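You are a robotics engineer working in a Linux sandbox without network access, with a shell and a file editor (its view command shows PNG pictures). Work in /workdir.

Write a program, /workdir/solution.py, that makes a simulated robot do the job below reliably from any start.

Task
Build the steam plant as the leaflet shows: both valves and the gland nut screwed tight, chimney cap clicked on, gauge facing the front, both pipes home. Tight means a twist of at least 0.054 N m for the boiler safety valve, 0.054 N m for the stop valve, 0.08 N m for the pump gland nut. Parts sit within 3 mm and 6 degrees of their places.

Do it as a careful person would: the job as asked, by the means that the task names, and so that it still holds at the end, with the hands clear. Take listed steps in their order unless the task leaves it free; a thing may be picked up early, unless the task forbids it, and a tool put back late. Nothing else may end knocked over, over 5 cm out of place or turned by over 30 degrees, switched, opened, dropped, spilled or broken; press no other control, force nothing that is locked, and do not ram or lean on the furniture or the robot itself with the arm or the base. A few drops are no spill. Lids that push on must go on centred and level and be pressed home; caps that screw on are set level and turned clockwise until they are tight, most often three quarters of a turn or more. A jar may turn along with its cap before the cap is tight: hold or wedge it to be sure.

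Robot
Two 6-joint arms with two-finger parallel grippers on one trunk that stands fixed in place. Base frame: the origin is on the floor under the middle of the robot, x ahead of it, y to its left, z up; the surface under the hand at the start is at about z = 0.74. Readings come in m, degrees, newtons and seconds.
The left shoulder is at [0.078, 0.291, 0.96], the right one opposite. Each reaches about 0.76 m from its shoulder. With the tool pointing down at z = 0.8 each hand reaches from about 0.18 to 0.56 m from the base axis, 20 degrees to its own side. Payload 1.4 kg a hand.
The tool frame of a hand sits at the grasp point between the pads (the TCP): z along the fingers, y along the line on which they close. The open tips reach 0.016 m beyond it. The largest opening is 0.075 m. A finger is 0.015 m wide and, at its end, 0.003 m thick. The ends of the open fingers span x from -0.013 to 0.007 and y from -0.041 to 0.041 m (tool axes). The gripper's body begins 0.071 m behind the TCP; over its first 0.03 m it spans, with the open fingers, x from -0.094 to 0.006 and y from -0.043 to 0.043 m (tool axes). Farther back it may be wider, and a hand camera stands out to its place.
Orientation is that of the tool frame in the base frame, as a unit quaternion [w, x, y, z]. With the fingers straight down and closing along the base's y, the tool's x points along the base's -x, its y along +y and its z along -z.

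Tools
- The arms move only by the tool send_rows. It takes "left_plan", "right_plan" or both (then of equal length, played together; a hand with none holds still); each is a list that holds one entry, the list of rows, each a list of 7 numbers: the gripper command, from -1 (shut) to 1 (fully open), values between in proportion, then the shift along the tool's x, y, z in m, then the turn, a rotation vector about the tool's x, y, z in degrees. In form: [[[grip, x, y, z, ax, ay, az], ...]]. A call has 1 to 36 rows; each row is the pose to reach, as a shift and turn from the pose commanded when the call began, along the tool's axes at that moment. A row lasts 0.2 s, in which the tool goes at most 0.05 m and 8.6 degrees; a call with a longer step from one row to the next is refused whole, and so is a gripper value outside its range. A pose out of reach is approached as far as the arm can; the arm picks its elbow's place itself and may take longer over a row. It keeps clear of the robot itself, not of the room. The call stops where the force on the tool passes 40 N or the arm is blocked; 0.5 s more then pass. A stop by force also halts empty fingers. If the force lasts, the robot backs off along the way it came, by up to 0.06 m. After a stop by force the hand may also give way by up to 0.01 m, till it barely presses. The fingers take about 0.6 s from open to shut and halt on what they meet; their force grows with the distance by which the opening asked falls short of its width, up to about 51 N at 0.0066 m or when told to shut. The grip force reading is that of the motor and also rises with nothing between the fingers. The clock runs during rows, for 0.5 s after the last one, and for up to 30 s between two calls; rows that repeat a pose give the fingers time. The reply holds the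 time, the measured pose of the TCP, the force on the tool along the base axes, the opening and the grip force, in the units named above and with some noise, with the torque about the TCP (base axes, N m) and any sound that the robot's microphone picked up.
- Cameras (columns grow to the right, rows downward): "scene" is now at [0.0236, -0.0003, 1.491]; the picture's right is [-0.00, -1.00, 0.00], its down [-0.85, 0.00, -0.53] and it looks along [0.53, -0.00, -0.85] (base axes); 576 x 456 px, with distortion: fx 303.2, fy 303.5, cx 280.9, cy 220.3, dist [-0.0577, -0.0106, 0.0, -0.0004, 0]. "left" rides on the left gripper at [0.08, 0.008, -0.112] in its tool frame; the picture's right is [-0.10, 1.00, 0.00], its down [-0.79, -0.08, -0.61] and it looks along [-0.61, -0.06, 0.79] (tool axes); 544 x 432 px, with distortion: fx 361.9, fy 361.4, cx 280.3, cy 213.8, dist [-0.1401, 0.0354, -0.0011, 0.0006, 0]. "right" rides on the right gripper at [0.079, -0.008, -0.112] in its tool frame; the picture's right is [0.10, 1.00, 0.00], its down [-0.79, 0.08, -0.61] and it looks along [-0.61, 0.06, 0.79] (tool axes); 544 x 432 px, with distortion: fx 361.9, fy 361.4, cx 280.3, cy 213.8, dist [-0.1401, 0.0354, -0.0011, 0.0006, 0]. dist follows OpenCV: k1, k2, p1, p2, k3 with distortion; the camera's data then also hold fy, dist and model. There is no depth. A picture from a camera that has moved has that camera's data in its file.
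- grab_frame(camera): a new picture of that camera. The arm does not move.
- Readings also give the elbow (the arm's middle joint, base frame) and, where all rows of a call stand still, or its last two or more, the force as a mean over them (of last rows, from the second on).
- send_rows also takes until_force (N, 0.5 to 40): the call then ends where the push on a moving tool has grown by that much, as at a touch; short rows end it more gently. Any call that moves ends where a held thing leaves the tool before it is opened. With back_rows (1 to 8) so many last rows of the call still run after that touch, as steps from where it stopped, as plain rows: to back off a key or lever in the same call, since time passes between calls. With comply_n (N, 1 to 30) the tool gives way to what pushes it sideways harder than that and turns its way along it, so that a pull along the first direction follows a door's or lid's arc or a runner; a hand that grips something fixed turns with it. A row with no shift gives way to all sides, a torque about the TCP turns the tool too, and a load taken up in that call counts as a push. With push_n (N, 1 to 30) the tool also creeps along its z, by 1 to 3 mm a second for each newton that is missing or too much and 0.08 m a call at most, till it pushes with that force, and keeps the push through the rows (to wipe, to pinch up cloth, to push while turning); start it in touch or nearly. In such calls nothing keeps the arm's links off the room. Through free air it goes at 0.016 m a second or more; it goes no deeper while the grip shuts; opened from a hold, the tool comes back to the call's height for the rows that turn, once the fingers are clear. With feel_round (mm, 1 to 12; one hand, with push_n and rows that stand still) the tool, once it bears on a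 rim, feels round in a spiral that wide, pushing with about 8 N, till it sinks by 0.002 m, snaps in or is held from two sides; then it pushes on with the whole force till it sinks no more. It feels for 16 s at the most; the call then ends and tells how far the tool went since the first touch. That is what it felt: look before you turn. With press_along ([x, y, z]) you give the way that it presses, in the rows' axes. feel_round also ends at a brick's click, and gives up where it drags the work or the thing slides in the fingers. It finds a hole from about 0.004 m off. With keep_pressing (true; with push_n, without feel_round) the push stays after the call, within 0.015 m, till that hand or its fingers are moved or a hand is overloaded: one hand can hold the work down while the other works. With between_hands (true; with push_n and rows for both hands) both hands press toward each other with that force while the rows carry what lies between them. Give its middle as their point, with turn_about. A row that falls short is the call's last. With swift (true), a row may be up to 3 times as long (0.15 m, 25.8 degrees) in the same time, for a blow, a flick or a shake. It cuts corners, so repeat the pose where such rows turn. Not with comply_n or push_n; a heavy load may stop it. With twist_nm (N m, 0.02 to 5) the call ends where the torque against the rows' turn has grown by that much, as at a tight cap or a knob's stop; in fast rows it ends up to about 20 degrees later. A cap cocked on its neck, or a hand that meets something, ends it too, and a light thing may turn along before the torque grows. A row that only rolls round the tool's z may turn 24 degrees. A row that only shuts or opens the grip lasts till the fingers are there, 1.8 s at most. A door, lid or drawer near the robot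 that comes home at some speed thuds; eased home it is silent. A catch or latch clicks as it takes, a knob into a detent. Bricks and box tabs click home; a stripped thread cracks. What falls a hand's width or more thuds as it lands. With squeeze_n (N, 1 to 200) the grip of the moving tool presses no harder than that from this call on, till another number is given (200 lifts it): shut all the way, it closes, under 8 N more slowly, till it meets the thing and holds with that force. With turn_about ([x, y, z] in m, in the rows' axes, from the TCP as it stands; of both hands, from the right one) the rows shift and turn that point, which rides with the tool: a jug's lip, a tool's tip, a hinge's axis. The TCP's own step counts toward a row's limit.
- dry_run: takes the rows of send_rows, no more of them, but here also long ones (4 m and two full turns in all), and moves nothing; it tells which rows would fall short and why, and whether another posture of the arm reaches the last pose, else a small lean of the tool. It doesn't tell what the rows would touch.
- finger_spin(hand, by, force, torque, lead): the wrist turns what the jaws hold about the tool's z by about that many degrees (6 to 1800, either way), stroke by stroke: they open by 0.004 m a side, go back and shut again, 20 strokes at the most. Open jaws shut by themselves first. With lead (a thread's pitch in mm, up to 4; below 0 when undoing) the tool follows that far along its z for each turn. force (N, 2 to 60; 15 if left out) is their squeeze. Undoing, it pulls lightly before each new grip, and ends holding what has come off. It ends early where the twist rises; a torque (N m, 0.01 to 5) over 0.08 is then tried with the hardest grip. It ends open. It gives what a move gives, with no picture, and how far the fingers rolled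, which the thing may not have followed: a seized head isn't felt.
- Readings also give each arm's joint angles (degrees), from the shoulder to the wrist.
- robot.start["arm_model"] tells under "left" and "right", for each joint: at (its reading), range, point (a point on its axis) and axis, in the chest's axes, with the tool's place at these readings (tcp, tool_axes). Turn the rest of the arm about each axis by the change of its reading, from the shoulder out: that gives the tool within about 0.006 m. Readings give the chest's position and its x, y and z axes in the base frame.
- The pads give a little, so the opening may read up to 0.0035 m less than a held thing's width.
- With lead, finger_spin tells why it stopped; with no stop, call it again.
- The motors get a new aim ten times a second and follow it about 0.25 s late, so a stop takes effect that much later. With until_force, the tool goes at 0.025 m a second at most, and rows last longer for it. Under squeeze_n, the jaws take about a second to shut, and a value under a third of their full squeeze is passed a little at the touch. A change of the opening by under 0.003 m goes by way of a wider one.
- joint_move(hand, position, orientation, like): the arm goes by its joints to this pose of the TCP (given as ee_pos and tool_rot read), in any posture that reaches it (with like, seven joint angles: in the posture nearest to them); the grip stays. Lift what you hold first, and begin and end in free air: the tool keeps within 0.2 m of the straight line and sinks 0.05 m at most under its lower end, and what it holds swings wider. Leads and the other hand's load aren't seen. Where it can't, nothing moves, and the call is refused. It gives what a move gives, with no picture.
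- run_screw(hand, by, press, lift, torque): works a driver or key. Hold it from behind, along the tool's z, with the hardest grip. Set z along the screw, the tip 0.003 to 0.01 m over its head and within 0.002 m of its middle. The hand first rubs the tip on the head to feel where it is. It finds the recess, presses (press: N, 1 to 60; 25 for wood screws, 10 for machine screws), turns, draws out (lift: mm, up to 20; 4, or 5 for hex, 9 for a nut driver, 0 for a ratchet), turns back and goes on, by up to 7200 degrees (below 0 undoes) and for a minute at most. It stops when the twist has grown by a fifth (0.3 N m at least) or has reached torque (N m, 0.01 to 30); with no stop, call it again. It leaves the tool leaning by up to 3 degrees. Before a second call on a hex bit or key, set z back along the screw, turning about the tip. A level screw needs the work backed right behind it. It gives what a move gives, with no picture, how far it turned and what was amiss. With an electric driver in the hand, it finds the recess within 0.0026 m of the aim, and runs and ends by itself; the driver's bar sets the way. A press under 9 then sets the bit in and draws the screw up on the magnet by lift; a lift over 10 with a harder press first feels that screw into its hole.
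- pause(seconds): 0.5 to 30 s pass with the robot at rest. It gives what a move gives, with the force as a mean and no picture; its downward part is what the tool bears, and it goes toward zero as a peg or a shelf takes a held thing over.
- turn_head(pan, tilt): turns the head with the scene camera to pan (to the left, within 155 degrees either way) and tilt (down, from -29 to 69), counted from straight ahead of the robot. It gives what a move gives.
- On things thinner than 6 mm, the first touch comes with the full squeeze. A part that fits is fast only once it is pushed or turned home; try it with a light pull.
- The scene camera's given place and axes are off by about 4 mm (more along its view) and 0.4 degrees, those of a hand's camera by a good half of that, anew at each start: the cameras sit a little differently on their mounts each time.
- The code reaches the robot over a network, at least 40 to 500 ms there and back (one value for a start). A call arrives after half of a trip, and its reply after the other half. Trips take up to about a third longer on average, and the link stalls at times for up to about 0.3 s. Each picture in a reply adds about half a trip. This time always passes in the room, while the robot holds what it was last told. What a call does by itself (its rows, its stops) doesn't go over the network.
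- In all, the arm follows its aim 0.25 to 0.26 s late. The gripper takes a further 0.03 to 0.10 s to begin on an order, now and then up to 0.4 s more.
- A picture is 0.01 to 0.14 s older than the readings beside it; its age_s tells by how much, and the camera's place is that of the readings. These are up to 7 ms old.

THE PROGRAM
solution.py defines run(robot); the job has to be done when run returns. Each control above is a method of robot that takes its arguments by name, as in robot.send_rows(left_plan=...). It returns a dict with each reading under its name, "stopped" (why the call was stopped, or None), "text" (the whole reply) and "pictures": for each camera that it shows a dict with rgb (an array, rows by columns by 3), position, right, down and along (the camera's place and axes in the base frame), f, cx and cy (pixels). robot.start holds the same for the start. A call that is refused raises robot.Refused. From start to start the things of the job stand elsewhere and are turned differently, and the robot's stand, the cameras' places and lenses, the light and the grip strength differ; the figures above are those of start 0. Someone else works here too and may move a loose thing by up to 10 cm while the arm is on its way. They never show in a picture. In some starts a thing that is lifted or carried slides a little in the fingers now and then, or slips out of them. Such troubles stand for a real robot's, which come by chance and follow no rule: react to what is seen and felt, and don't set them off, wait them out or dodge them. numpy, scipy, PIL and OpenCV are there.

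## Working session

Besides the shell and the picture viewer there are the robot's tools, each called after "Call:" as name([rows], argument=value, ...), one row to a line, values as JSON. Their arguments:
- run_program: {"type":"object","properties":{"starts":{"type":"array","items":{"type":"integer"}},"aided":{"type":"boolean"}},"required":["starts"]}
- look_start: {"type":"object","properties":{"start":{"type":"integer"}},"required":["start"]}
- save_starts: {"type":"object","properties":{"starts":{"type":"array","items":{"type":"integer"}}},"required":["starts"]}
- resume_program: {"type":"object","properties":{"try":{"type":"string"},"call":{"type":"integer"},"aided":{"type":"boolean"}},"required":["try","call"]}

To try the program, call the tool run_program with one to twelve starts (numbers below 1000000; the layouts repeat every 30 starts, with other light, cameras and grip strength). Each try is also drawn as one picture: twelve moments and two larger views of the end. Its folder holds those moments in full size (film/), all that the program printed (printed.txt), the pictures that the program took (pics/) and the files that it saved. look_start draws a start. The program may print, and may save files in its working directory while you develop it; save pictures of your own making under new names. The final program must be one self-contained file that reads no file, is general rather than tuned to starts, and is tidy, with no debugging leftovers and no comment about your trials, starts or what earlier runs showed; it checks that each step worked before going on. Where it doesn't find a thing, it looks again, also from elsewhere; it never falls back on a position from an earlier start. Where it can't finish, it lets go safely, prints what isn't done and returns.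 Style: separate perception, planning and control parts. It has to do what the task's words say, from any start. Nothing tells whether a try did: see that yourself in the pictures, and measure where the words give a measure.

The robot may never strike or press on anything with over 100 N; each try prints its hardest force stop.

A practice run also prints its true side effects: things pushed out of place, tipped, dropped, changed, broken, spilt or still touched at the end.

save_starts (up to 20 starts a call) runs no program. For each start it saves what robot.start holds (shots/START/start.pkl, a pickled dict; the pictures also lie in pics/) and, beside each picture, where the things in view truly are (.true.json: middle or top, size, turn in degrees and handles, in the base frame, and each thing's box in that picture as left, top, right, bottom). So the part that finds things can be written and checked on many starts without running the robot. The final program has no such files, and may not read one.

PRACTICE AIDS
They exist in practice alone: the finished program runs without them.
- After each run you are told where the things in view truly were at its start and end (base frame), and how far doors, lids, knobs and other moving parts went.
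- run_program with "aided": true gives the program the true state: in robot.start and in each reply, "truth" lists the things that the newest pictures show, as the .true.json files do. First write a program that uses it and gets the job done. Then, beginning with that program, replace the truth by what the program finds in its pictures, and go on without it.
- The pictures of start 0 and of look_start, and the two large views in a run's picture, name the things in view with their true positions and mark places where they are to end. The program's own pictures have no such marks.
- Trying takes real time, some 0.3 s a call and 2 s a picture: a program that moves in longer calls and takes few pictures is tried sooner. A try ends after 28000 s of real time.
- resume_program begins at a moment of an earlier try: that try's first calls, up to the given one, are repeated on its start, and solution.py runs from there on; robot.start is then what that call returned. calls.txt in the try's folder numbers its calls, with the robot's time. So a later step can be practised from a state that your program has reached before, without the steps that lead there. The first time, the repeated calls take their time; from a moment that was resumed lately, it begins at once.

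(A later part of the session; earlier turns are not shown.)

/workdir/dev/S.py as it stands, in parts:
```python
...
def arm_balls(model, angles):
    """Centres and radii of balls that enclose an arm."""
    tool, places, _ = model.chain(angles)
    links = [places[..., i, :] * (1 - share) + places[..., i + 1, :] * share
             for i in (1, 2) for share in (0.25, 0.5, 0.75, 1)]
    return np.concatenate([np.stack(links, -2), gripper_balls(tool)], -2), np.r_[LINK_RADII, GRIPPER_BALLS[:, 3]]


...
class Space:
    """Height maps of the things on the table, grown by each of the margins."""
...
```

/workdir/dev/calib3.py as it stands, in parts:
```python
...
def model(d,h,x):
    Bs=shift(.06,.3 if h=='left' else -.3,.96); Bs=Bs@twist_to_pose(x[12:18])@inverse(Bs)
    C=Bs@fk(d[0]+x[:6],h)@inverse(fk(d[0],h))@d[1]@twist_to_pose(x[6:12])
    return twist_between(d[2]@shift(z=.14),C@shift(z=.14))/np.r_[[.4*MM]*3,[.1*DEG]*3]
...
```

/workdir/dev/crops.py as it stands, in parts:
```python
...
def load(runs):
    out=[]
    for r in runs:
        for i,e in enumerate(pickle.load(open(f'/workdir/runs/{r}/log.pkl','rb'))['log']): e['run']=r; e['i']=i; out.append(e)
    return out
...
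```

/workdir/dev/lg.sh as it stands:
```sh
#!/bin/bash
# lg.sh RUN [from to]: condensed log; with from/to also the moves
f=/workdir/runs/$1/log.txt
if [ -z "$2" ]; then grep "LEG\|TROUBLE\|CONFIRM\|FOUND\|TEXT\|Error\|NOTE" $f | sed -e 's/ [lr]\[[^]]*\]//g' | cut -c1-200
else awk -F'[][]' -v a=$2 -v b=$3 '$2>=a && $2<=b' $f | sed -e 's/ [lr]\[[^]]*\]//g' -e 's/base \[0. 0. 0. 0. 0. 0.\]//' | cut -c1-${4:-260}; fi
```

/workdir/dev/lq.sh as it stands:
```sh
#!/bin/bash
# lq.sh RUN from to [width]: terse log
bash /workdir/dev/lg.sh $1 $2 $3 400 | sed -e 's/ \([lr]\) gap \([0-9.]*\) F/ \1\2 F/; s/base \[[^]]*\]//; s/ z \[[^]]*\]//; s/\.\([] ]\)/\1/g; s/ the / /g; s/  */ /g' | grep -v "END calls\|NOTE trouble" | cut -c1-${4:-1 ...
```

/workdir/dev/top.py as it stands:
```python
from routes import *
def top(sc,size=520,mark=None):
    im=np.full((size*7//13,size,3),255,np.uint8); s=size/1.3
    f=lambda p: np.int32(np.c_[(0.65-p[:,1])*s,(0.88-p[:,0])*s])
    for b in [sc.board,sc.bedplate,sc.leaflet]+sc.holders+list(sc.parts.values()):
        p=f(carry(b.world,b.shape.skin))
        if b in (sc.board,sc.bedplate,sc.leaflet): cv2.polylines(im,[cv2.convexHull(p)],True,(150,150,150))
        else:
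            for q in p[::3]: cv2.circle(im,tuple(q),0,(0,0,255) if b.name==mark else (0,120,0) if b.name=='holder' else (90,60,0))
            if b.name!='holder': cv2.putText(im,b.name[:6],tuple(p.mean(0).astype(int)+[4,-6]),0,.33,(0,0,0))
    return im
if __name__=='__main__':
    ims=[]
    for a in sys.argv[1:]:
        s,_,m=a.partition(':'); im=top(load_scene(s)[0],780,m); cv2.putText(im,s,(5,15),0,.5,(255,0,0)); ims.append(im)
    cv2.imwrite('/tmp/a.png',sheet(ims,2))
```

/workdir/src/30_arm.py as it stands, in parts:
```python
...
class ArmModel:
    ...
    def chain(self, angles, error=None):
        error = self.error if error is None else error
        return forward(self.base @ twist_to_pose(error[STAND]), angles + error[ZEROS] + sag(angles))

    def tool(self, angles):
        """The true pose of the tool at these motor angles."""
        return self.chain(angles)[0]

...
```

View /workdir/runs/027_start24/film.png

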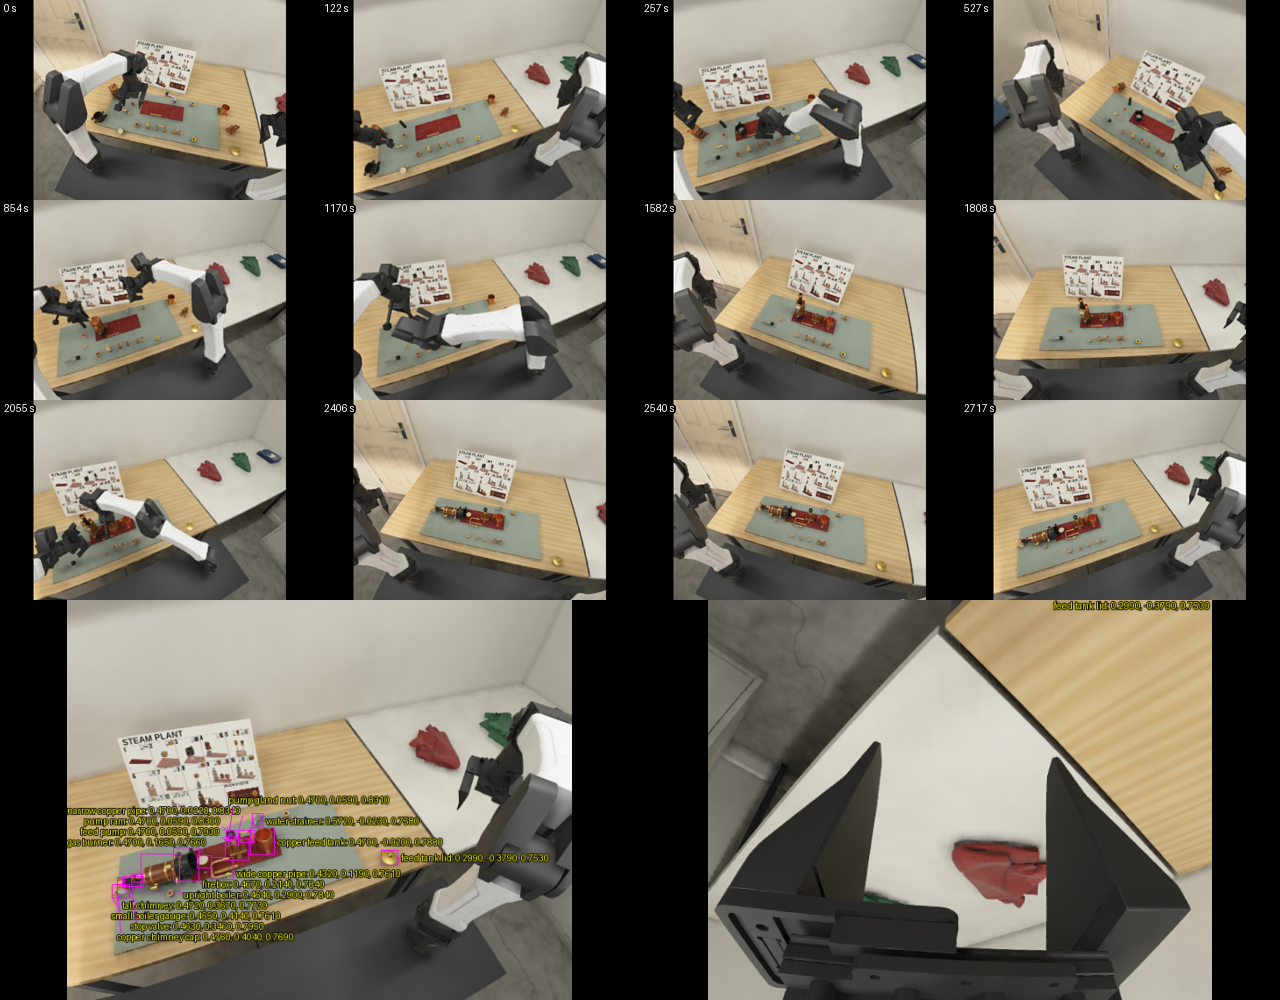

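```bash
cd /workdir; cat > /tmp/w.py <<'E'
from top import *
B,k=pickle.load(open('/workdir/runs/027_start24/m/ck972.pkl','rb')); sc=B.scene; raw=pickle.load(open('/workdir/runs/027_start24/raw.pkl','rb'))
h=B.rig.hands[0]; sp=Space(sc,[]); print('ram',sc.parts['ram'].middle,'chimney',sc.parts['chimney'].middle)
for r in raw:
    if 974<=r[0]<=981 and r[1]=='left':
        q=r[8]; tool,places,_=h.model.chain(q); c,rad=arm_balls(h.model,q); d=sp.tall.query(c)[0]-rad
        print(r[0],r[2],(q/DEG).round(0),'miss',((r[7]-q)/DEG).round(1),'tcp',tool[:3,3].round(2),'wrist',places[3].round(2),places[4].round(2),'gaps',(d[3:12]*1e3).round(0))
E
dev/py /tmp/w.py; cat src/30_arm.py | sed -n 1,75p
```

```text
ram [0.34 0.35 0.76] chimney [0.47 0.17 0.93]
974 follow [-26.  24.  25. -37.  21. -63.] miss [ 0.1  0.3 -0.4  0.5  0.3 -0.3] tcp [0.34 0.27 0.85] wrist [0.35 0.15 1.05] [0.34 0.16 0.98] gaps [319. 254. 192. 132.  66.  34.  41.  17.  76.]
976 follow [-23.  30.  27. -51.  21. -64.] miss [ 1.8  3.6  0.9  2.9  0.2 -0.5] tcp [0.37 0.28 0.81] wrist [0.36 0.17 1.02] [0.36 0.17 0.95] gaps [294. 228. 166. 105.  38.   1.  16.  -5.  52.]
978 follow [-21.  30.  27. -55.  21. -66.] miss [ 1.8  3.9  1.8  3.9  0.  -0.4] tcp [0.38 0.28 0.8 ] wrist [0.37 0.18 1.02] [0.36 0.18 0.94] gaps [293. 227. 165. 103.  35.  -4.  12.  -7.  47.]
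979 settle [-18.  33.  30. -53.  22. -66.] miss [ 0.3  1.1  0.1  0.7 -0.1  0. ] tcp [0.34 0.31 0.78] wrist [0.36 0.2  0.99] [0.35 0.2  0.92] gaps [278. 214. 153.  94.  28.   6.  40.  28.  75.]
980 settle [-19.  33.  30. -51.  20. -66.] miss [-0.1  0.4 -0.8  0.5 -0.2 -0. ] tcp [0.34 0.31 0.79] wrist [0.37 0.19 0.99] [0.35 0.2  0.92] gaps [278. 213. 152.  92.  28.   4.  37.  25.  75.]
981 settle [-19.  33.  29. -51.  20. -66.] miss [-0.2  0.2 -0.4  0.3  0.2  0.1] tcp [0.35 0.3  0.79] wrist [0.37 0.19 1.  ] [0.36 0.2  0.92] gaps [278. 213. 151.  91.  27.   1.  33.  23.  72.]

# =============================================================================
# Planning: the model of an arm
# =============================================================================

JOINT_AXES = (2, 1, 1, 1, 0, 2)
LINKS = np.array([(20, 0, 0), (0, 0, 264), (245, 0, 60), (0, 0, -74), (0, 0, 0),
                  (-44, 0, -166.3)]) * MM
FLIP = np.diag([-1.0, 1.0, -1.0])
UPPER_ARM, FOREARM = np.linalg.norm(LINKS[1]), np.linalg.norm(LINKS[2])
FOREARM_SLANT = np.arctan2(LINKS[2, 0], LINKS[2, 2])
MASSES = (0, 1.47, 1.0, 0, 0.85, 0.9)
MASS_SHARES = (0, 0.5, 0.5, 0, 0, 0.4)
COMPLIANCE = np.array([0, 0.04, 0.02, 0.34, 1.33, 0]) * DEG
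LEAST_ELBOW_BEND = 16 * DEG

# The errors of an arm: its stand (6), its joints' zeros (6) and its camera's mount (6).
STAND, ZEROS, MOUNT = slice(0, 6), slice(6, 12), slice(12, 18)
ERROR_MEAN = np.r_[0, 0, 0, 0, -0.95 * DEG, 0, np.zeros(6), 0, 0, 0, -0.3 * DEG, 0, 0]
ERROR_SPREAD = np.r_[np.array([9, 6, 5]) * MM, np.array([0.3, 0.5, 0.4]) * DEG,
                     np.array([0.4, 0.4, 0.6, 2.3, 2.3, 2.6]) * DEG,
                     np.full(3, 2.5 * MM), np.full(3, 0.25 * DEG)]


def axis_rotations(axis, angles):
    out = np.zeros(np.shape(angles) + (3, 3))
    i, j = (axis + 1) % 3, (axis + 2) % 3
    out[..., axis, axis] = 1
    out[..., i, i] = out[..., j, j] = np.cos(angles)
    out[..., j, i] = np.sin(angles)
    out[..., i, j] = -out[..., j, i]
    return out


def forward(base, angles):
    """The tool's poses, the joints' places (the TCP last) and their axes, for joint angles."""
    angles = np.asarray(angles)
    rot = np.broadcast_to(base[:3, :3], angles.shape[:-1] + (3, 3))
    places, axes = [np.broadcast_to(base[:3, 3], angles.shape[:-1] + (3,))], []
    for joint, (axis, link) in enumerate(zip(JOINT_AXES, LINKS)):
        axes.append(rot[..., axis])
        rot = rot @ axis_rotations(axis, angles[..., joint])
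        places.append(places[-1] + rot @ link)
    tool = np.zeros(angles.shape[:-1] + (4, 4))
    tool[..., :3, :3], tool[..., :3, 3], tool[..., 3, 3] = rot @ FLIP, places[-1], 1
    return tool, np.stack(places, -2), np.stack(axes, -2)


def backward(base, tools):
    """The elbow-up joint angles for tool poses; beyond reach the elbow is straight."""
    local = inverse(base) @ tools
    rot = local[..., :3, :3] @ FLIP
    wrist = local[..., :3, 3] - rot @ LINKS[5]
    yaw = np.arctan2(wrist[..., 1], wrist[..., 0])
    rot = axis_rotations(2, -yaw) @ rot
    lean = np.arctan2(rot[..., 0, 2], rot[..., 2, 2])
    out = np.hypot(wrist[..., 0], wrist[..., 1]) - LINKS[3, 2] * np.sin(lean) - LINKS[0, 0]
    up = wrist[..., 2] - LINKS[3, 2] * np.cos(lean)
    bend = np.arccos(np.clip((out ** 2 + up ** 2 - UPPER_ARM ** 2 - FOREARM ** 2)
                             / (2 * UPPER_ARM * FOREARM), -1, 1))
    shoulder = np.arctan2(out, up) - np.arctan2(FOREARM * np.sin(bend),
                                                UPPER_ARM + FOREARM * np.cos(bend))
    elbow = bend - FOREARM_SLANT
    return np.stack([yaw, shoulder, elbow, lean - shoulder - elbow,
                     -np.arcsin(np.clip(rot[..., 1, 2], -1, 1)),
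                     np.arctan2(rot[..., 1, 0], rot[..., 1, 1])], -1)


def sag(angles):
    """How far the weight of the arm bends each joint past its motor."""
    _, places, axes = forward(np.eye(4), angles)
    centres = places[..., :-1, :] + np.diff(places, axis=-2) * np.array(MASS_SHARES)[:, None]
    weights = 9.81 * np.array(MASSES)[:, None]
    moment = np.cumsum((centres * weights)[..., ::-1, :], -2)[..., ::-1, :]
    lever = moment - places[..., :-1, :] * np.cumsum(weights[::-1], 0)[::-1]
```

```bash
cd /workdir; cat > dev/row.py <<'E'
import cv2,numpy as np,sys
a=[]
for n in sys.argv[2:]:
    n,_,k=n.partition(':'); i=cv2.imread(f'/workdir/runs/{sys.argv[1]}/m/{n}.jpg' if '/' not in n else f'/workdir/runs/{n}.jpg')
    t=[i[y:y+260,x:x+260] for y in range(0,i.shape[0],260) for x in range(0,i.shape[1],260)]; t=[x for x in t if x.mean()>3]
    a+=[t[int(j)] for j in k.split(',')] if k else t
n=min(6,len(a)); a+=[a[0]*0]*(-len(a)%n)
cv2.imwrite('/tmp/v.jpg',np.vstack([np.hstack(a[i:i+n]) for i in range(0,len(a),n)]))
E
python3 dev/row.py 027_start24 686_strainer 734_strainer 736_strainer 740_strainer 742_strainer 744_strainer 792_strainer 794_strainer 796_strainer 799_strainer
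```

```text
(no output)
```

View /tmp/v.jpg

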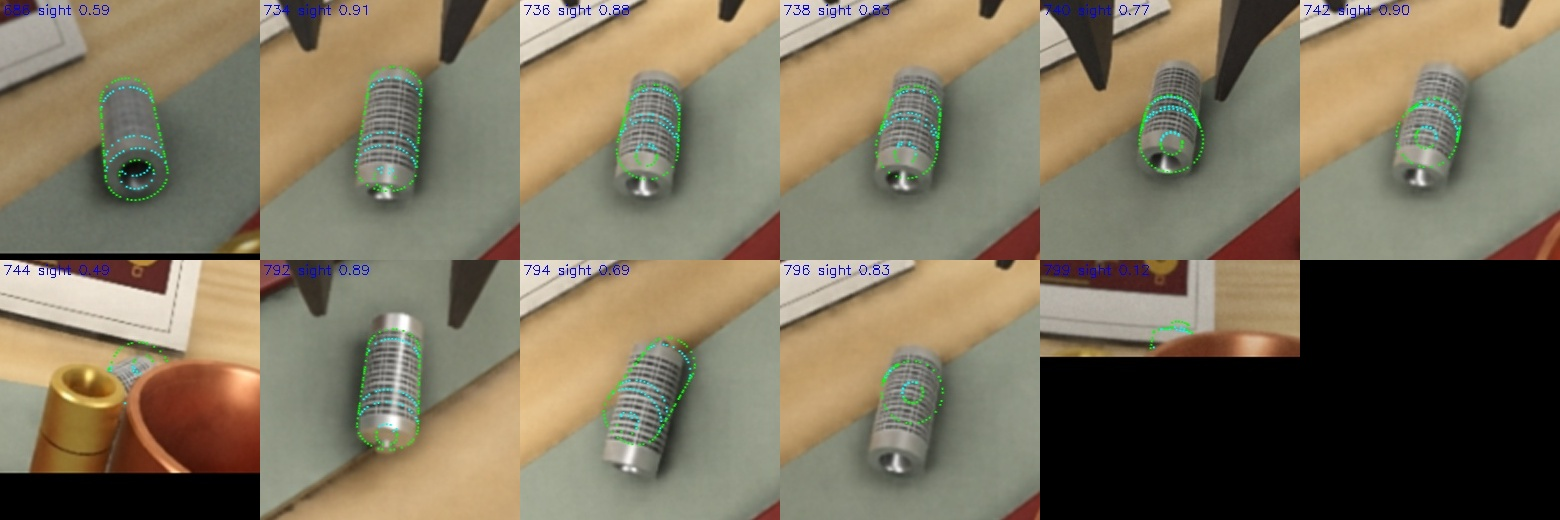

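```bash
cd /workdir; bash dev/lq.sh 027_start22 54 130 | grep -v "^\[[0-9]*\] [0-9]" | cut -c1-140 | head -32;  bash dev/lq.sh 027_start22 515 530 260
```

```text
[54] TEXT ['stopped in row 7 (left hand): held thing left tool; commanded pose is now measured one'] 
[55] TROUBLE in send left arm fell short: stopped in row 7 (left hand): held thing left tool; commanded pose is now measured one 
[58] TROUBLE burner has left jaws TRUE [0.639, 0.137, 0.766] yaw 35.0 tilt 90 
[74] FOUND burner [634.78 133.11 765.85] q 1.06 TRUE [0.639, 0.137, 0.766] yaw 35.0 tilt 90 
[74] === LEG burner left [0.41 0.29 0.77] pick 30@-55 put 33@-36 width 34 
[76] sight burner q 1.05 moved [0 0.2 -0.2]
[78] sight burner q 0.95 moved [0.2 -0.3 -0.2]
[88] measure burner q 0.81 in hand [1.8 0.2 1.8] [0.3 4.4 1.3] base l33.0 F[0 0 -1] off[1.1 -0.1 11.8] rot[4.2 2.2 0] TRUE [0.416, 0.28, 0.7
[93] === LEG burner left final pick 41@120 put 50@-46 width 34 
[96] sight burner q 1.03 moved [0.5 -1.1 0.6]
[96] TROUBLE burner lies otherwise than planned TRUE [0.41, 0.281, 0.766] yaw -149.0 tilt 90 
[96] === LEG burner left final pick 42@-42 put 50@-46 width 34 
[98] sight burner q 1.14 moved [0.1 1 -0.3]
[98] TROUBLE burner lies otherwise than planned TRUE [0.41, 0.281, 0.766] yaw -149.0 tilt 90 
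[98] === LEG burner left final pick 41@121 put 50@-46 width 34 
[100] sight burner q 1.02 moved [-0.1 -0.9 0.4]
[100] TROUBLE burner lies otherwise than planned TRUE [0.41, 0.281, 0.766] yaw -149.0 tilt 90 
[100] === LEG burner left final pick 42@-42 put 50@-46 width 34 
[102] sight burner q 1.14 moved [0 0.7 -0.3]
[102] TROUBLE burner lies otherwise than planned TRUE [0.41, 0.281, 0.766] yaw -149.0 tilt 90 
[102] === LEG burner left final pick 41@121 put 50@-46 width 34 
[104] sight burner q 1.08 moved [-0 -0.9 0.4]
[104] TROUBLE burner lies otherwise than planned TRUE [0.41, 0.281, 0.766] yaw -149.0 tilt 90 
[104] === LEG burner left final pick 42@-42 put 50@-46 width 34 
[106] sight burner q 1.14 moved [0.1 0.7 -0.4]
[106] TROUBLE burner lies otherwise than planned TRUE [0.41, 0.281, 0.766] yaw -149.0 tilt 90 
[106] === LEG burner left final pick 41@121 put 50@-46 width 34 
[108] sight burner q 1.00 moved [-0.1 -0.2 0.6]
[110] sight burner q 1.00 moved [0.1 -0 -0]
[121] measure burner q 0.77 in hand [-1 -0.3 1.6] [0.6 0.5 -0.7] [0.84, 0.89] l32.8 F[0 0 0] off[-6.3 -0.8 15.1] rot[0.5 2.7 0.3] TRUE [0.56
[129] measure burner q 0.76 in hand [0.2 0 -0.3] [-0.2 -0.3 0.4] [0.84, 0.88] l32.8 F[-2 1 1] off[-0.5 0.3 0.4] rot[-0.1 -0.2 0.2] TRUE [0.5
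[515] 2 l42.9 F[-1 1 -0] tcp-part[70.1 -46 40.7] 
[516] 10 l42.9 F[2 -3 1] tcp-part[72.5 -34.4 -17.2] 
[517] 10 l42.9 F[4 -4 1] tcp-part[75.4 -34.7 -24.8] 
[518] 2 l42.9 F[-2 -1 -1] tcp-part[69 -32.7 -20.2] 
[519] 2 l42.9 F[-0 0 -1] tcp-part[72 -32.9 -3.5] 
[520] 2 l42.9 F[-0 -1 -0] tcp-part[77 -35.1 12.9] 
[521] 2 l42.9 F[-0 0 -0] tcp-part[76 -38.4 22.8] 
[522] 1 l0.0 F[-1 1 -0] tcp-part[76.8 -38.7 25.6] 
[522] TROUBLE jaws missed gauge TRUE [0.448, 0.119, 0.776] yaw -17.0 tilt 0 
[523] 5 l0.0 F[4 -2 1] tcp-part[141.7 -60.5 10.1] 
[524] 1 l43.2 F[1 -1 0] tcp-part[142.4 -61.2 9.4] 
[525] 7 l43.2 F[4 -2 0] tcp-part[191.5 -88.7 24.9] 
[526] TEXT ['left hand out of reach, approached as far as arm can: row 2 (row 2: arm is stretched; short by 0.011 m and 1.0 degrees)'] 
[527] TEXT ['stopped (left hand): force on tool passed its limit at 40 N (the readings are from after stop); commanded pose is now measured one'] 
[527] TROUBLE in send left arm fell short: out of reach 
[528] 21 r74.9 F[-3 -3 -3] 
[530] 26 r74.9 F[-1 -1 -1]
```

```bash
cd /workdir; bash dev/lq.sh 027_start22 503 515 200; cat > /tmp/w.py <<'E'
from top import *
raw=pickle.load(open('/workdir/runs/027_start22/raw.pkl','rb'))
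for r in raw:
    if 505<=r[0]<=527 and r[1]=='left': print(r[0],r[2],'aim',(r[7]/DEG).round(0),'is',(r[8]/DEG).round(0))
E
dev/py /tmp/w.py | sed 's/\.\([] ]\)/\1/g; s/  */ /g'; sed -n 75,153p src/30_arm.py
```

```text
[503] 5 l27.8 F[-20 6 -13] tcp-part[6.2 -2.4 49.2] 
[505] CONFIRM stop valve True q 0.51 base q [0.13, 0.81] [0.7 -0.9 0.2 -0.7 -1.6 0] TRUE [0.57, 0.145, 0.908] yaw -91.0 tilt 0 UNREGISTERED
[505] === LEG gauge left final pick 20@73 put 20@-1 width 31 
[506] 25 r74.9 F[-0 2 -3] 
[507] 18 l42.9 F[-2 1 1] tcp-part[53.4 -38.7 55.2] 
[508] sight gauge q 0.99 moved [0.3 -0.3 0.4]
[509] 6 l42.9 F[-2 0 -1] tcp-part[62.1 -30.8 -3.3] 
[510] sight gauge q 0.95 moved [-0.1 -0.3 0.3]
[511] 9 l42.9 F[4 -4 -2] tcp-part[66.6 -34.2 -11.6] 
[512] 2 l42.9 F[3 -1 -0] tcp-part[63.8 -36.3 0.9] 
[513] 2 l42.9 F[-1 -0 -0] tcp-part[65.4 -41.7 16.2] 
[514] 2 l42.9 F[-0 -0 -0] tcp-part[68.3 -43.8 28.2] 
[515] 2 l42.9 F[-1 1 -0] tcp-part[70.1 -46 40.7] 
507 follow aim [-31 37 -13 -22 17 103] is [-30 45 -19 -33 19 102]
509 follow aim [-29 39 -4 -35 17 101] is [-28 50 -14 -43 19 100]
511 follow aim [-29 40 -3 -36 17 101] is [-28 51 -15 -45 18 100]
512 settle aim [-30 39 -5 -34 17 101] is [-28 50 -16 -43 19 100]
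513 settle aim [-30 38 -7 -33 17 101] is [-29 48 -16 -42 19 100]
514 settle aim [-31 38 -9 -31 18 101] is [-29 47 -17 -42 19 100]
515 settle aim [-31 37 -11 -30 19 101] is [-30 46 -18 -40 20 100]
516 follow aim [-28 41 -2 -39 17 100] is [-28 52 -14 -48 18 98]
517 follow aim [-28 42 -1 -40 17 100] is [-27 52 -14 -49 18 98]
518 settle aim [-29 40 -3 -38 18 100] is [-28 52 -14 -48 19 99]
519 settle aim [-29 39 -5 -37 19 100] is [-28 50 -14 -47 20 98]
520 settle aim [-30 39 -7 -35 20 100] is [-28 48 -15 -45 21 98]
521 settle aim [-30 38 -8 -34 21 100] is [-29 48 -16 -44 22 98]
522 grip aim [-30 38 -8 -34 21 100] is [-29 47 -16 -44 22 98]
523 relax aim [-29 47 -16 -44 22 98] is [-28 58 -30 -49 23 97]
524 grip aim [-29 47 -16 -44 22 98] is [-28 58 -30 -50 23 97]
525 follow aim [-30 54 -28 -46 24 99] is [-29 67 -48 -48 25 97]
527 follow aim [-28 78 -71 -43 26 96] is [-29 77 -64 -47 27 97]
    lever = moment - places[..., :-1, :] * np.cumsum(weights[::-1], 0)[::-1]
    return COMPLIANCE * dot(cross(lever, -UP), axes)


def quaternion_pose(position, quaternion):
    return pose(Rotation.from_quat(np.roll(quaternion, -1)).as_matrix(), position)


def camera_pose(picture):
    axes = np.array([picture["right"], picture["down"], picture["along"]]).T
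    return pose(Rotation.from_matrix(axes).as_matrix(), picture["position"])


class ArmModel:
    """An arm as its motors read it, and the estimate of how the true arm differs from that."""

    def __init__(self, side, start):
        self.side = side
        model = start["arm_model"][side]
        chest = camera_pose(dict(zip(("right", "down", "along"), start["chest axes"]),
                                 position=start["chest position"]))
        self.base = chest @ shift(*model["point"][0][:2], model["point"][1][2])
        ends = [self.angles(readings) for readings in np.transpose(model["range"])]
        self.low, self.high = np.minimum(*ends), np.maximum(*ends)
        self.low[2] = LEAST_ELBOW_BEND - FOREARM_SLANT
        self.mount = inverse(self.read_pose(start)) @ camera_pose(start["pictures"][side])
        self.error, self.covariance = ERROR_MEAN.copy(), np.diag(ERROR_SPREAD ** 2)

    def angles(self, readings):
        sign = 1 if self.side == "left" else -1
        return ((np.delete(readings, 2) - [0, 0, 90, 90, 90, 0]) * [-sign, 1, 1, 1, sign, sign]) * DEG

    def read_pose(self, reply):
        return quaternion_pose(reply[self.side + "_ee_pos"], reply[self.side + "_tool_rot"])

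    def read_angles(self, reply):
        """The joint angles, refined by the more finely rounded tool position."""
        angles = self.angles(reply[self.side + "_joint angles"])
        tool, places, axes = forward(self.base, angles)
        lever = cross(axes, places[-1] - places[:-1]).T
        miss = reply[self.side + "_ee_pos"] - tool[:3, 3]
        return angles + lever.T @ np.linalg.solve(lever @ lever.T + 0.005 * np.eye(3), miss)

    def chain(self, angles, error=None):
        error = self.error if error is None else error
        return forward(self.base @ twist_to_pose(error[STAND]), angles + error[ZEROS] + sag(angles))

    def tool(self, angles):
        """The true pose of the tool at these motor angles."""
        return self.chain(angles)[0]

    def solve(self, tools, exact=True):
        """The motor angles that truly bring the tool to these poses."""
        angles = backward(self.base @ twist_to_pose(self.error[STAND]), tools)
        return angles - self.error[ZEROS] - (sag(angles) if exact else 0)

    def leeway(self, angles):
        """The distance to the nearest joint limit; below zero a pose is out of reach."""
        low = self.low - self.error[ZEROS] * [0, 0, 1, 0, 0, 0]
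        return np.minimum(angles - low, self.high - angles).min(-1)

    def camera_mount(self, error=None):
        return self.mount @ twist_to_pose((self.error if error is None else error)[MOUNT])

    def camera(self, angles, error=None):
        return self.chain(angles, error)[0] @ self.camera_mount(error)

    def expect(self, predict):
        """A pose that depends on the errors, its derivative by them and its covariance."""
        centre, step = predict(self.error), 1e-5
        jacobian = np.transpose([twist_between(centre, predict(self.error + step * one)) / step
                                 for one in np.eye(len(self.error))])
        return centre, jacobian, jacobian @ self.covariance @ jacobian.T

    def learn(self, jacobian, spread, correction, remaining):
        """Takes in a pose that a fit moved by correction, from covariance spread to remaining."""
        gain = self.covariance @ jacobian.T @ np.linalg.inv(spread)
        self.error = self.error + gain @ correction
        self.covariance = self.covariance - gain @ (spread - remaining) @ gain.T
```

```bash
cd /workdir && ls && wc -l src/*.py && cat dev/build.py && cat dev/stub.txt
```

```text
dev
pics
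runs
shots
solution.py
src
start0
   129 src/00_geometry.py
   184 src/10_shape.py
   194 src/12_parts.py
    33 src/14_hand_shape.py
   141 src/16_kinds.py
   291 src/20_fit.py
    76 src/24_colour.py
   234 src/26_scene.py
   228 src/28_search.py
   153 src/30_arm.py
   181 src/32_space.py
   271 src/34_route.py
    61 src/36_sight.py
   238 src/40_hand.py
   235 src/42_pilot.py
   347 src/44_skills.py
   130 src/50_job.py
  3126 total
import glob,sys
def source(skip=()):
    return '\n'.join(open(f).read().rstrip('\n')+'\n' for f in sorted(glob.glob('/workdir/src/*.py')))
if __name__=='__main__':
    open('/workdir/dev/S.py','w').write(source())
    if len(sys.argv)>1: open('/workdir/solution.py','w').write(source())
import sys; sys.path.insert(0,'/workdir/dev')
from harness import *
run=full
```

```bash
cd /workdir && cat src/40_hand.py
```

```text
# =============================================================================
# Control: one arm
# =============================================================================

ROW_SHIFT, ROW_TURN, MOST_ROWS = 45 * MM, 8 * DEG, 36
STIFFNESS = np.array([80.0, 80, 80, 10, 10, 10])
FRICTION = np.array([0.17, 0.45, 0.3, 0.23, 0.23, 0.23]) * DEG
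NIMBLENESS = np.array([0.1, 0.01, 0.5, 1, 1, 0])
THINNEST = 3.4 * MM
POSE_SCATTER = np.diag(np.r_[np.full(3, 0.6 * MM), np.full(3, 0.15 * DEG)] ** 2)


class Trouble(Exception):
    """A step did not go as planned."""


class Blocked(Trouble):
    """An arm did not get where it was sent."""


class Lost(Trouble):
    """A part is not where it was thought to be."""


class Unseen(Trouble):
    """The pictures do not show how a part lies in the jaws."""


def straight(start, goal, step=5 * MM):
    """Poses along a straight line, without the first."""
    twist = twist_between(start, goal)
    count = int(max(np.linalg.norm(twist[:3]) / step, np.linalg.norm(twist[3:]) / (4 * DEG))) + 1
    return np.array([start @ twist_to_pose(twist * (i + 1) / count) for i in range(count)])


class Hand:
    """Moves one arm and keeps track of its aim, its true pose and its load."""

    def __init__(self, rig, side):
        self.rig, self.side = rig, side
        self.model = ArmModel(side, rig.robot.start)
        self.optics = rig.robot.start["pictures"][side]
        self.frame = Frame(np.eye(4))
        self.correction = np.eye(4)
        self.load, self.load_width = None, 0.0
        self.asked, self.astray = WIDEST, False
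        self.read(rig.robot.start)
        self.aim, self.lead, self.lead_samples = self.angles, np.zeros(6), 0

    def read(self, reply):
        self.angles, self.readings = self.model.read_angles(reply), reply[self.side + "_joint angles"]
        self.opening, self.twist = reply[self.side + "_finger_gap"], reply[self.side + "_torque"][2]
        self.frame.local = self.correction @ self.model.tool(self.angles)

    @property
    def pose(self):
        return self.frame.local

    def solve(self, poses):
        return self.model.solve(inverse(self.correction) @ poses)

    def anchor(self, view):
        """Takes the tool's pose from a picture that its camera has just taken."""
        self.frame.local = view.tool.world
        self.correction = self.pose @ inverse(self.model.tool(self.angles))

    def bodies(self):
        return arm_bodies(self.model, self.angles, self.opening)

    def cloud(self, opening=None):
        """Points on the gripper and its load, in the tool frame."""
        points = gripper_cloud(self.model, max(self.opening, opening or 0))
        if self.load:
            points = np.vstack([points, carry(self.load.local, thinned(self.load.shape.skin, 5 * MM))])
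        return points

    def send(self, aims, opening=None, **options):
        """Plays motor angles as rows, with further rows between those that lie too far apart."""
        self.asked = self.asked if opening is None else float(np.clip(opening, 0, WIDEST))
        aims = np.vstack([self.aim, aims])
        counts = np.int32(self.row_shares(aims) / 1.05) + 1
        aims = np.vstack([np.linspace(a, b, count + 1)[1:] for a, b, count in zip(aims, aims[1:], counts)])
        for first in range(0, len(aims), MOST_ROWS):
            batch = aims[first:first + MOST_ROWS]
            origin = forward(self.model.base, self.aim)[0]
            rows = [[2 * self.asked / WIDEST - 1,
                     *(twist_between(origin, tool) / [1, 1, 1, DEG, DEG, DEG]).tolist()]
                    for tool in forward(self.model.base, batch)[0]]
            reply = self.rig.call("send_rows", **{self.side + "_plan": [rows]}, **options)
            self.aim = batch[-1]
            if reply["stopped"] or "out of reach" in reply["text"]:
                self.reset_aim()
            if reply["stopped"] or abs(self.aim - batch[-1]).max() > 3 * DEG:
                raise Blocked(f"the {self.side} arm fell short: {reply['stopped'] or 'out of reach'}")

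    def reset_aim(self):
        """Aims the arm at where it is: rows count from the last aim, which a stop leaves unknown."""
        self.aim, self.astray = self.angles, True
        tool = forward(self.model.base, self.aim)[0]
        with contextlib.suppress(Trouble):
            self.rig.call("joint_move", hand=self.side, position=tool[:3, 3].tolist(), like=self.readings,
                          orientation=np.roll(Rotation.from_matrix(tool[:3, :3]).as_quat(), 1).tolist())
            self.astray = False

    def row_shares(self, path):
        """What share of the longest row each step of a path takes."""
        tools = forward(self.model.base, path)[0]
        shifts = np.linalg.norm(np.diff(tools[:, :3, 3], axis=0), axis=1)
        turns = np.arccos(np.clip(((tools[1:, :3, :3] * tools[:-1, :3, :3]).sum((1, 2)) - 1) / 2, -1, 1))
        return np.maximum(shifts / ROW_SHIFT, turns / ROW_TURN)

    def paced(self, path, pace):
        """Rows along a path of motor angles, eased in and out, at a share of the top speed."""
        fine = fine_path(np.vstack([self.aim, path]), 2 * DEG)
        cost = np.r_[0, np.cumsum(self.row_shares(fine) + 1e-9)] / pace
        speeds = np.ones(int(cost[-1] + 2))
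        speeds[[0, -1]] = 0.5
        marks = np.cumsum(speeds) * cost[-1] / speeds.sum()
        return np.transpose([np.interp(marks, cost, joint) for joint in fine.T])

    def follow(self, path, pace, opening=None):
        """Goes along motor angles through free air, aiming ahead by what load and friction hold back."""
        path = np.vstack([self.angles, path])
        drag = FRICTION * np.tanh((path[-1] - path[max(len(path) - 5, 0)]) / (0.3 * DEG))
        aims = np.clip(path[1:] + self.lead + drag, self.model.low - [0, 0, 8 * DEG, 0, 0, 0], self.model.high)
        self.send(self.paced(aims, pace), opening)
        if self.load and self.asked == 0:
            self.lead_samples = min(self.lead_samples + 1, 4)
            self.lead = self.lead + (self.aim - self.angles - drag - self.lead) / self.lead_samples

    def travel(self, path, pace=1.0, opening=None):
        if self.astray:
            self.reset_aim()
        self.correction, self.lead_samples = np.eye(4), 0
        self.follow(path, pace, opening)

    def reaches(self, goal):
        return self.model.leeway(self.solve(goal)) > -DEG

    def head_for(self, goal, pace=0.4):
        """Goes straight toward a pose, as far as the arm can."""
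        self.follow(self.solve(straight(self.pose, goal)), pace)

    def move(self, goal, pace=0.4):
        if not self.reaches(goal):
            raise Trouble(f"the {self.side} arm does not reach")
        self.head_for(goal, pace)

    def settle(self, goal, within, point=(0, 0, 0), tries=4):
        """Nudges the joints of least friction till a point that rides with the tool is near its goal."""
        for _ in range(tries):
            miss = carry(goal, point) - carry(self.pose, point)
            if np.linalg.norm(miss * [1, 1, 0.7]) < within:
                break
            levers = self.levers(point)
            step = NIMBLENESS * (levers @ np.linalg.solve(levers.T * NIMBLENESS @ levers + 1e-4 * np.eye(3), miss))
            strain = (self.aim - self.angles - self.lead).clip(-FRICTION, FRICTION)
            slack = (np.sign(step) * FRICTION - strain) * np.tanh(abs(step) / (0.1 * DEG))
            self.send([self.aim + step.clip(-1.5 * DEG, 1.5 * DEG) + 0.8 * slack] * 2)

    def bear(self, poses, forces, point):
        """Goes through poses, one a row, with a point of the tool bearing down."""
        self.send(self.solve(poses) + self.lead + np.outer(forces, self.levers(point) @ -UP / STIFFNESS))

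    def relax(self):
        """Takes all force off the tool."""
        self.lead, self.lead_samples = np.zeros(6), 0
        self.send(self.paced([self.angles], 0.5))

    def grip(self, opening, squeeze=200):
        self.send([self.aim], opening, squeeze_n=squeeze)

    @property
    def is_empty(self):
        return self.opening < THINNEST

    def holds(self, width):
        return not self.is_empty and -5 * MM < self.opening - width < 2.5 * MM

    def levers(self, point):
        """How a point that rides with the tool moves as each joint turns."""
        tool, places, axes = forward(self.model.base, self.angles)
        return cross(axes, carry(tool, point) - places[:-1])

    def look(self):
        """A picture from the hand's camera, placed by the readings."""
        picture = self.rig.call("grab_frame", camera=self.side)["pictures"][self.side]
        return self.view_of(picture)

    def view_of(self, picture):
        place, jacobian, spread = self.model.expect(lambda error: self.model.camera(self.angles, error))
        view = View(picture, place).loosen(np.linalg.inv(spread + POSE_SCATTER))
        view.learn = lambda *outcome: self.model.learn(jacobian, *outcome)
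        view.tool = Frame(inverse(self.model.camera_mount()), view)
        view.screens = gripper_bodies(view.tool, self.opening) + self.rig.other(self).bodies()
        return view

    def find_mount(self):
        """Measures how the camera sits on the gripper, from the outline of the open fingers."""
        tool = Frame(np.eye(4))
        mount, jacobian, before = self.model.expect(self.model.camera_mount)
        view = View(self.optics, mount, tool).loosen(np.linalg.inv(before))
        bodies = gripper_bodies(tool, self.opening)
        pairs = [(view, body) for body in bodies if body.name == "finger"]
        _, (after,) = fit(pairs, [view], bodies, (8, 5, 3, 2, 1, 0.7))
        self.model.learn(jacobian, before, twist_between(mount, view.local), after)


class Rig:
    """The link to the robot."""

    def __init__(self, robot):
        self.robot = robot
        self.hands = [Hand(self, side) for side in ("left", "right")]
        self.clicks = 0

    def other(self, hand):
        return self.hands[hand is self.hands[0]]

    def call(self, name, **arguments):
        try:
            reply = getattr(self.robot, name)(**arguments)
        except self.robot.Refused as refusal:
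            raise Trouble(f"{name} was refused: {refusal}") from refusal
        if "left_ee_pos" in reply:
            self.clicks += any(sound in reply["text"].partition("heard:")[2] for sound in ("snap", "click"))
            for hand in self.hands:
                hand.read(reply)
        return reply

    def overview(self, pan, tilt):
        """A picture from the head camera."""
        self.call("turn_head", pan=pan, tilt=tilt)
        picture = self.call("grab_frame", camera="scene")["pictures"]["scene"]
        view = View(picture, camera_pose(picture)).loosen(information(5 * MM, 0.5 * DEG))
        view.screens = [body for hand in self.hands for body in hand.bodies()]
        return view
```

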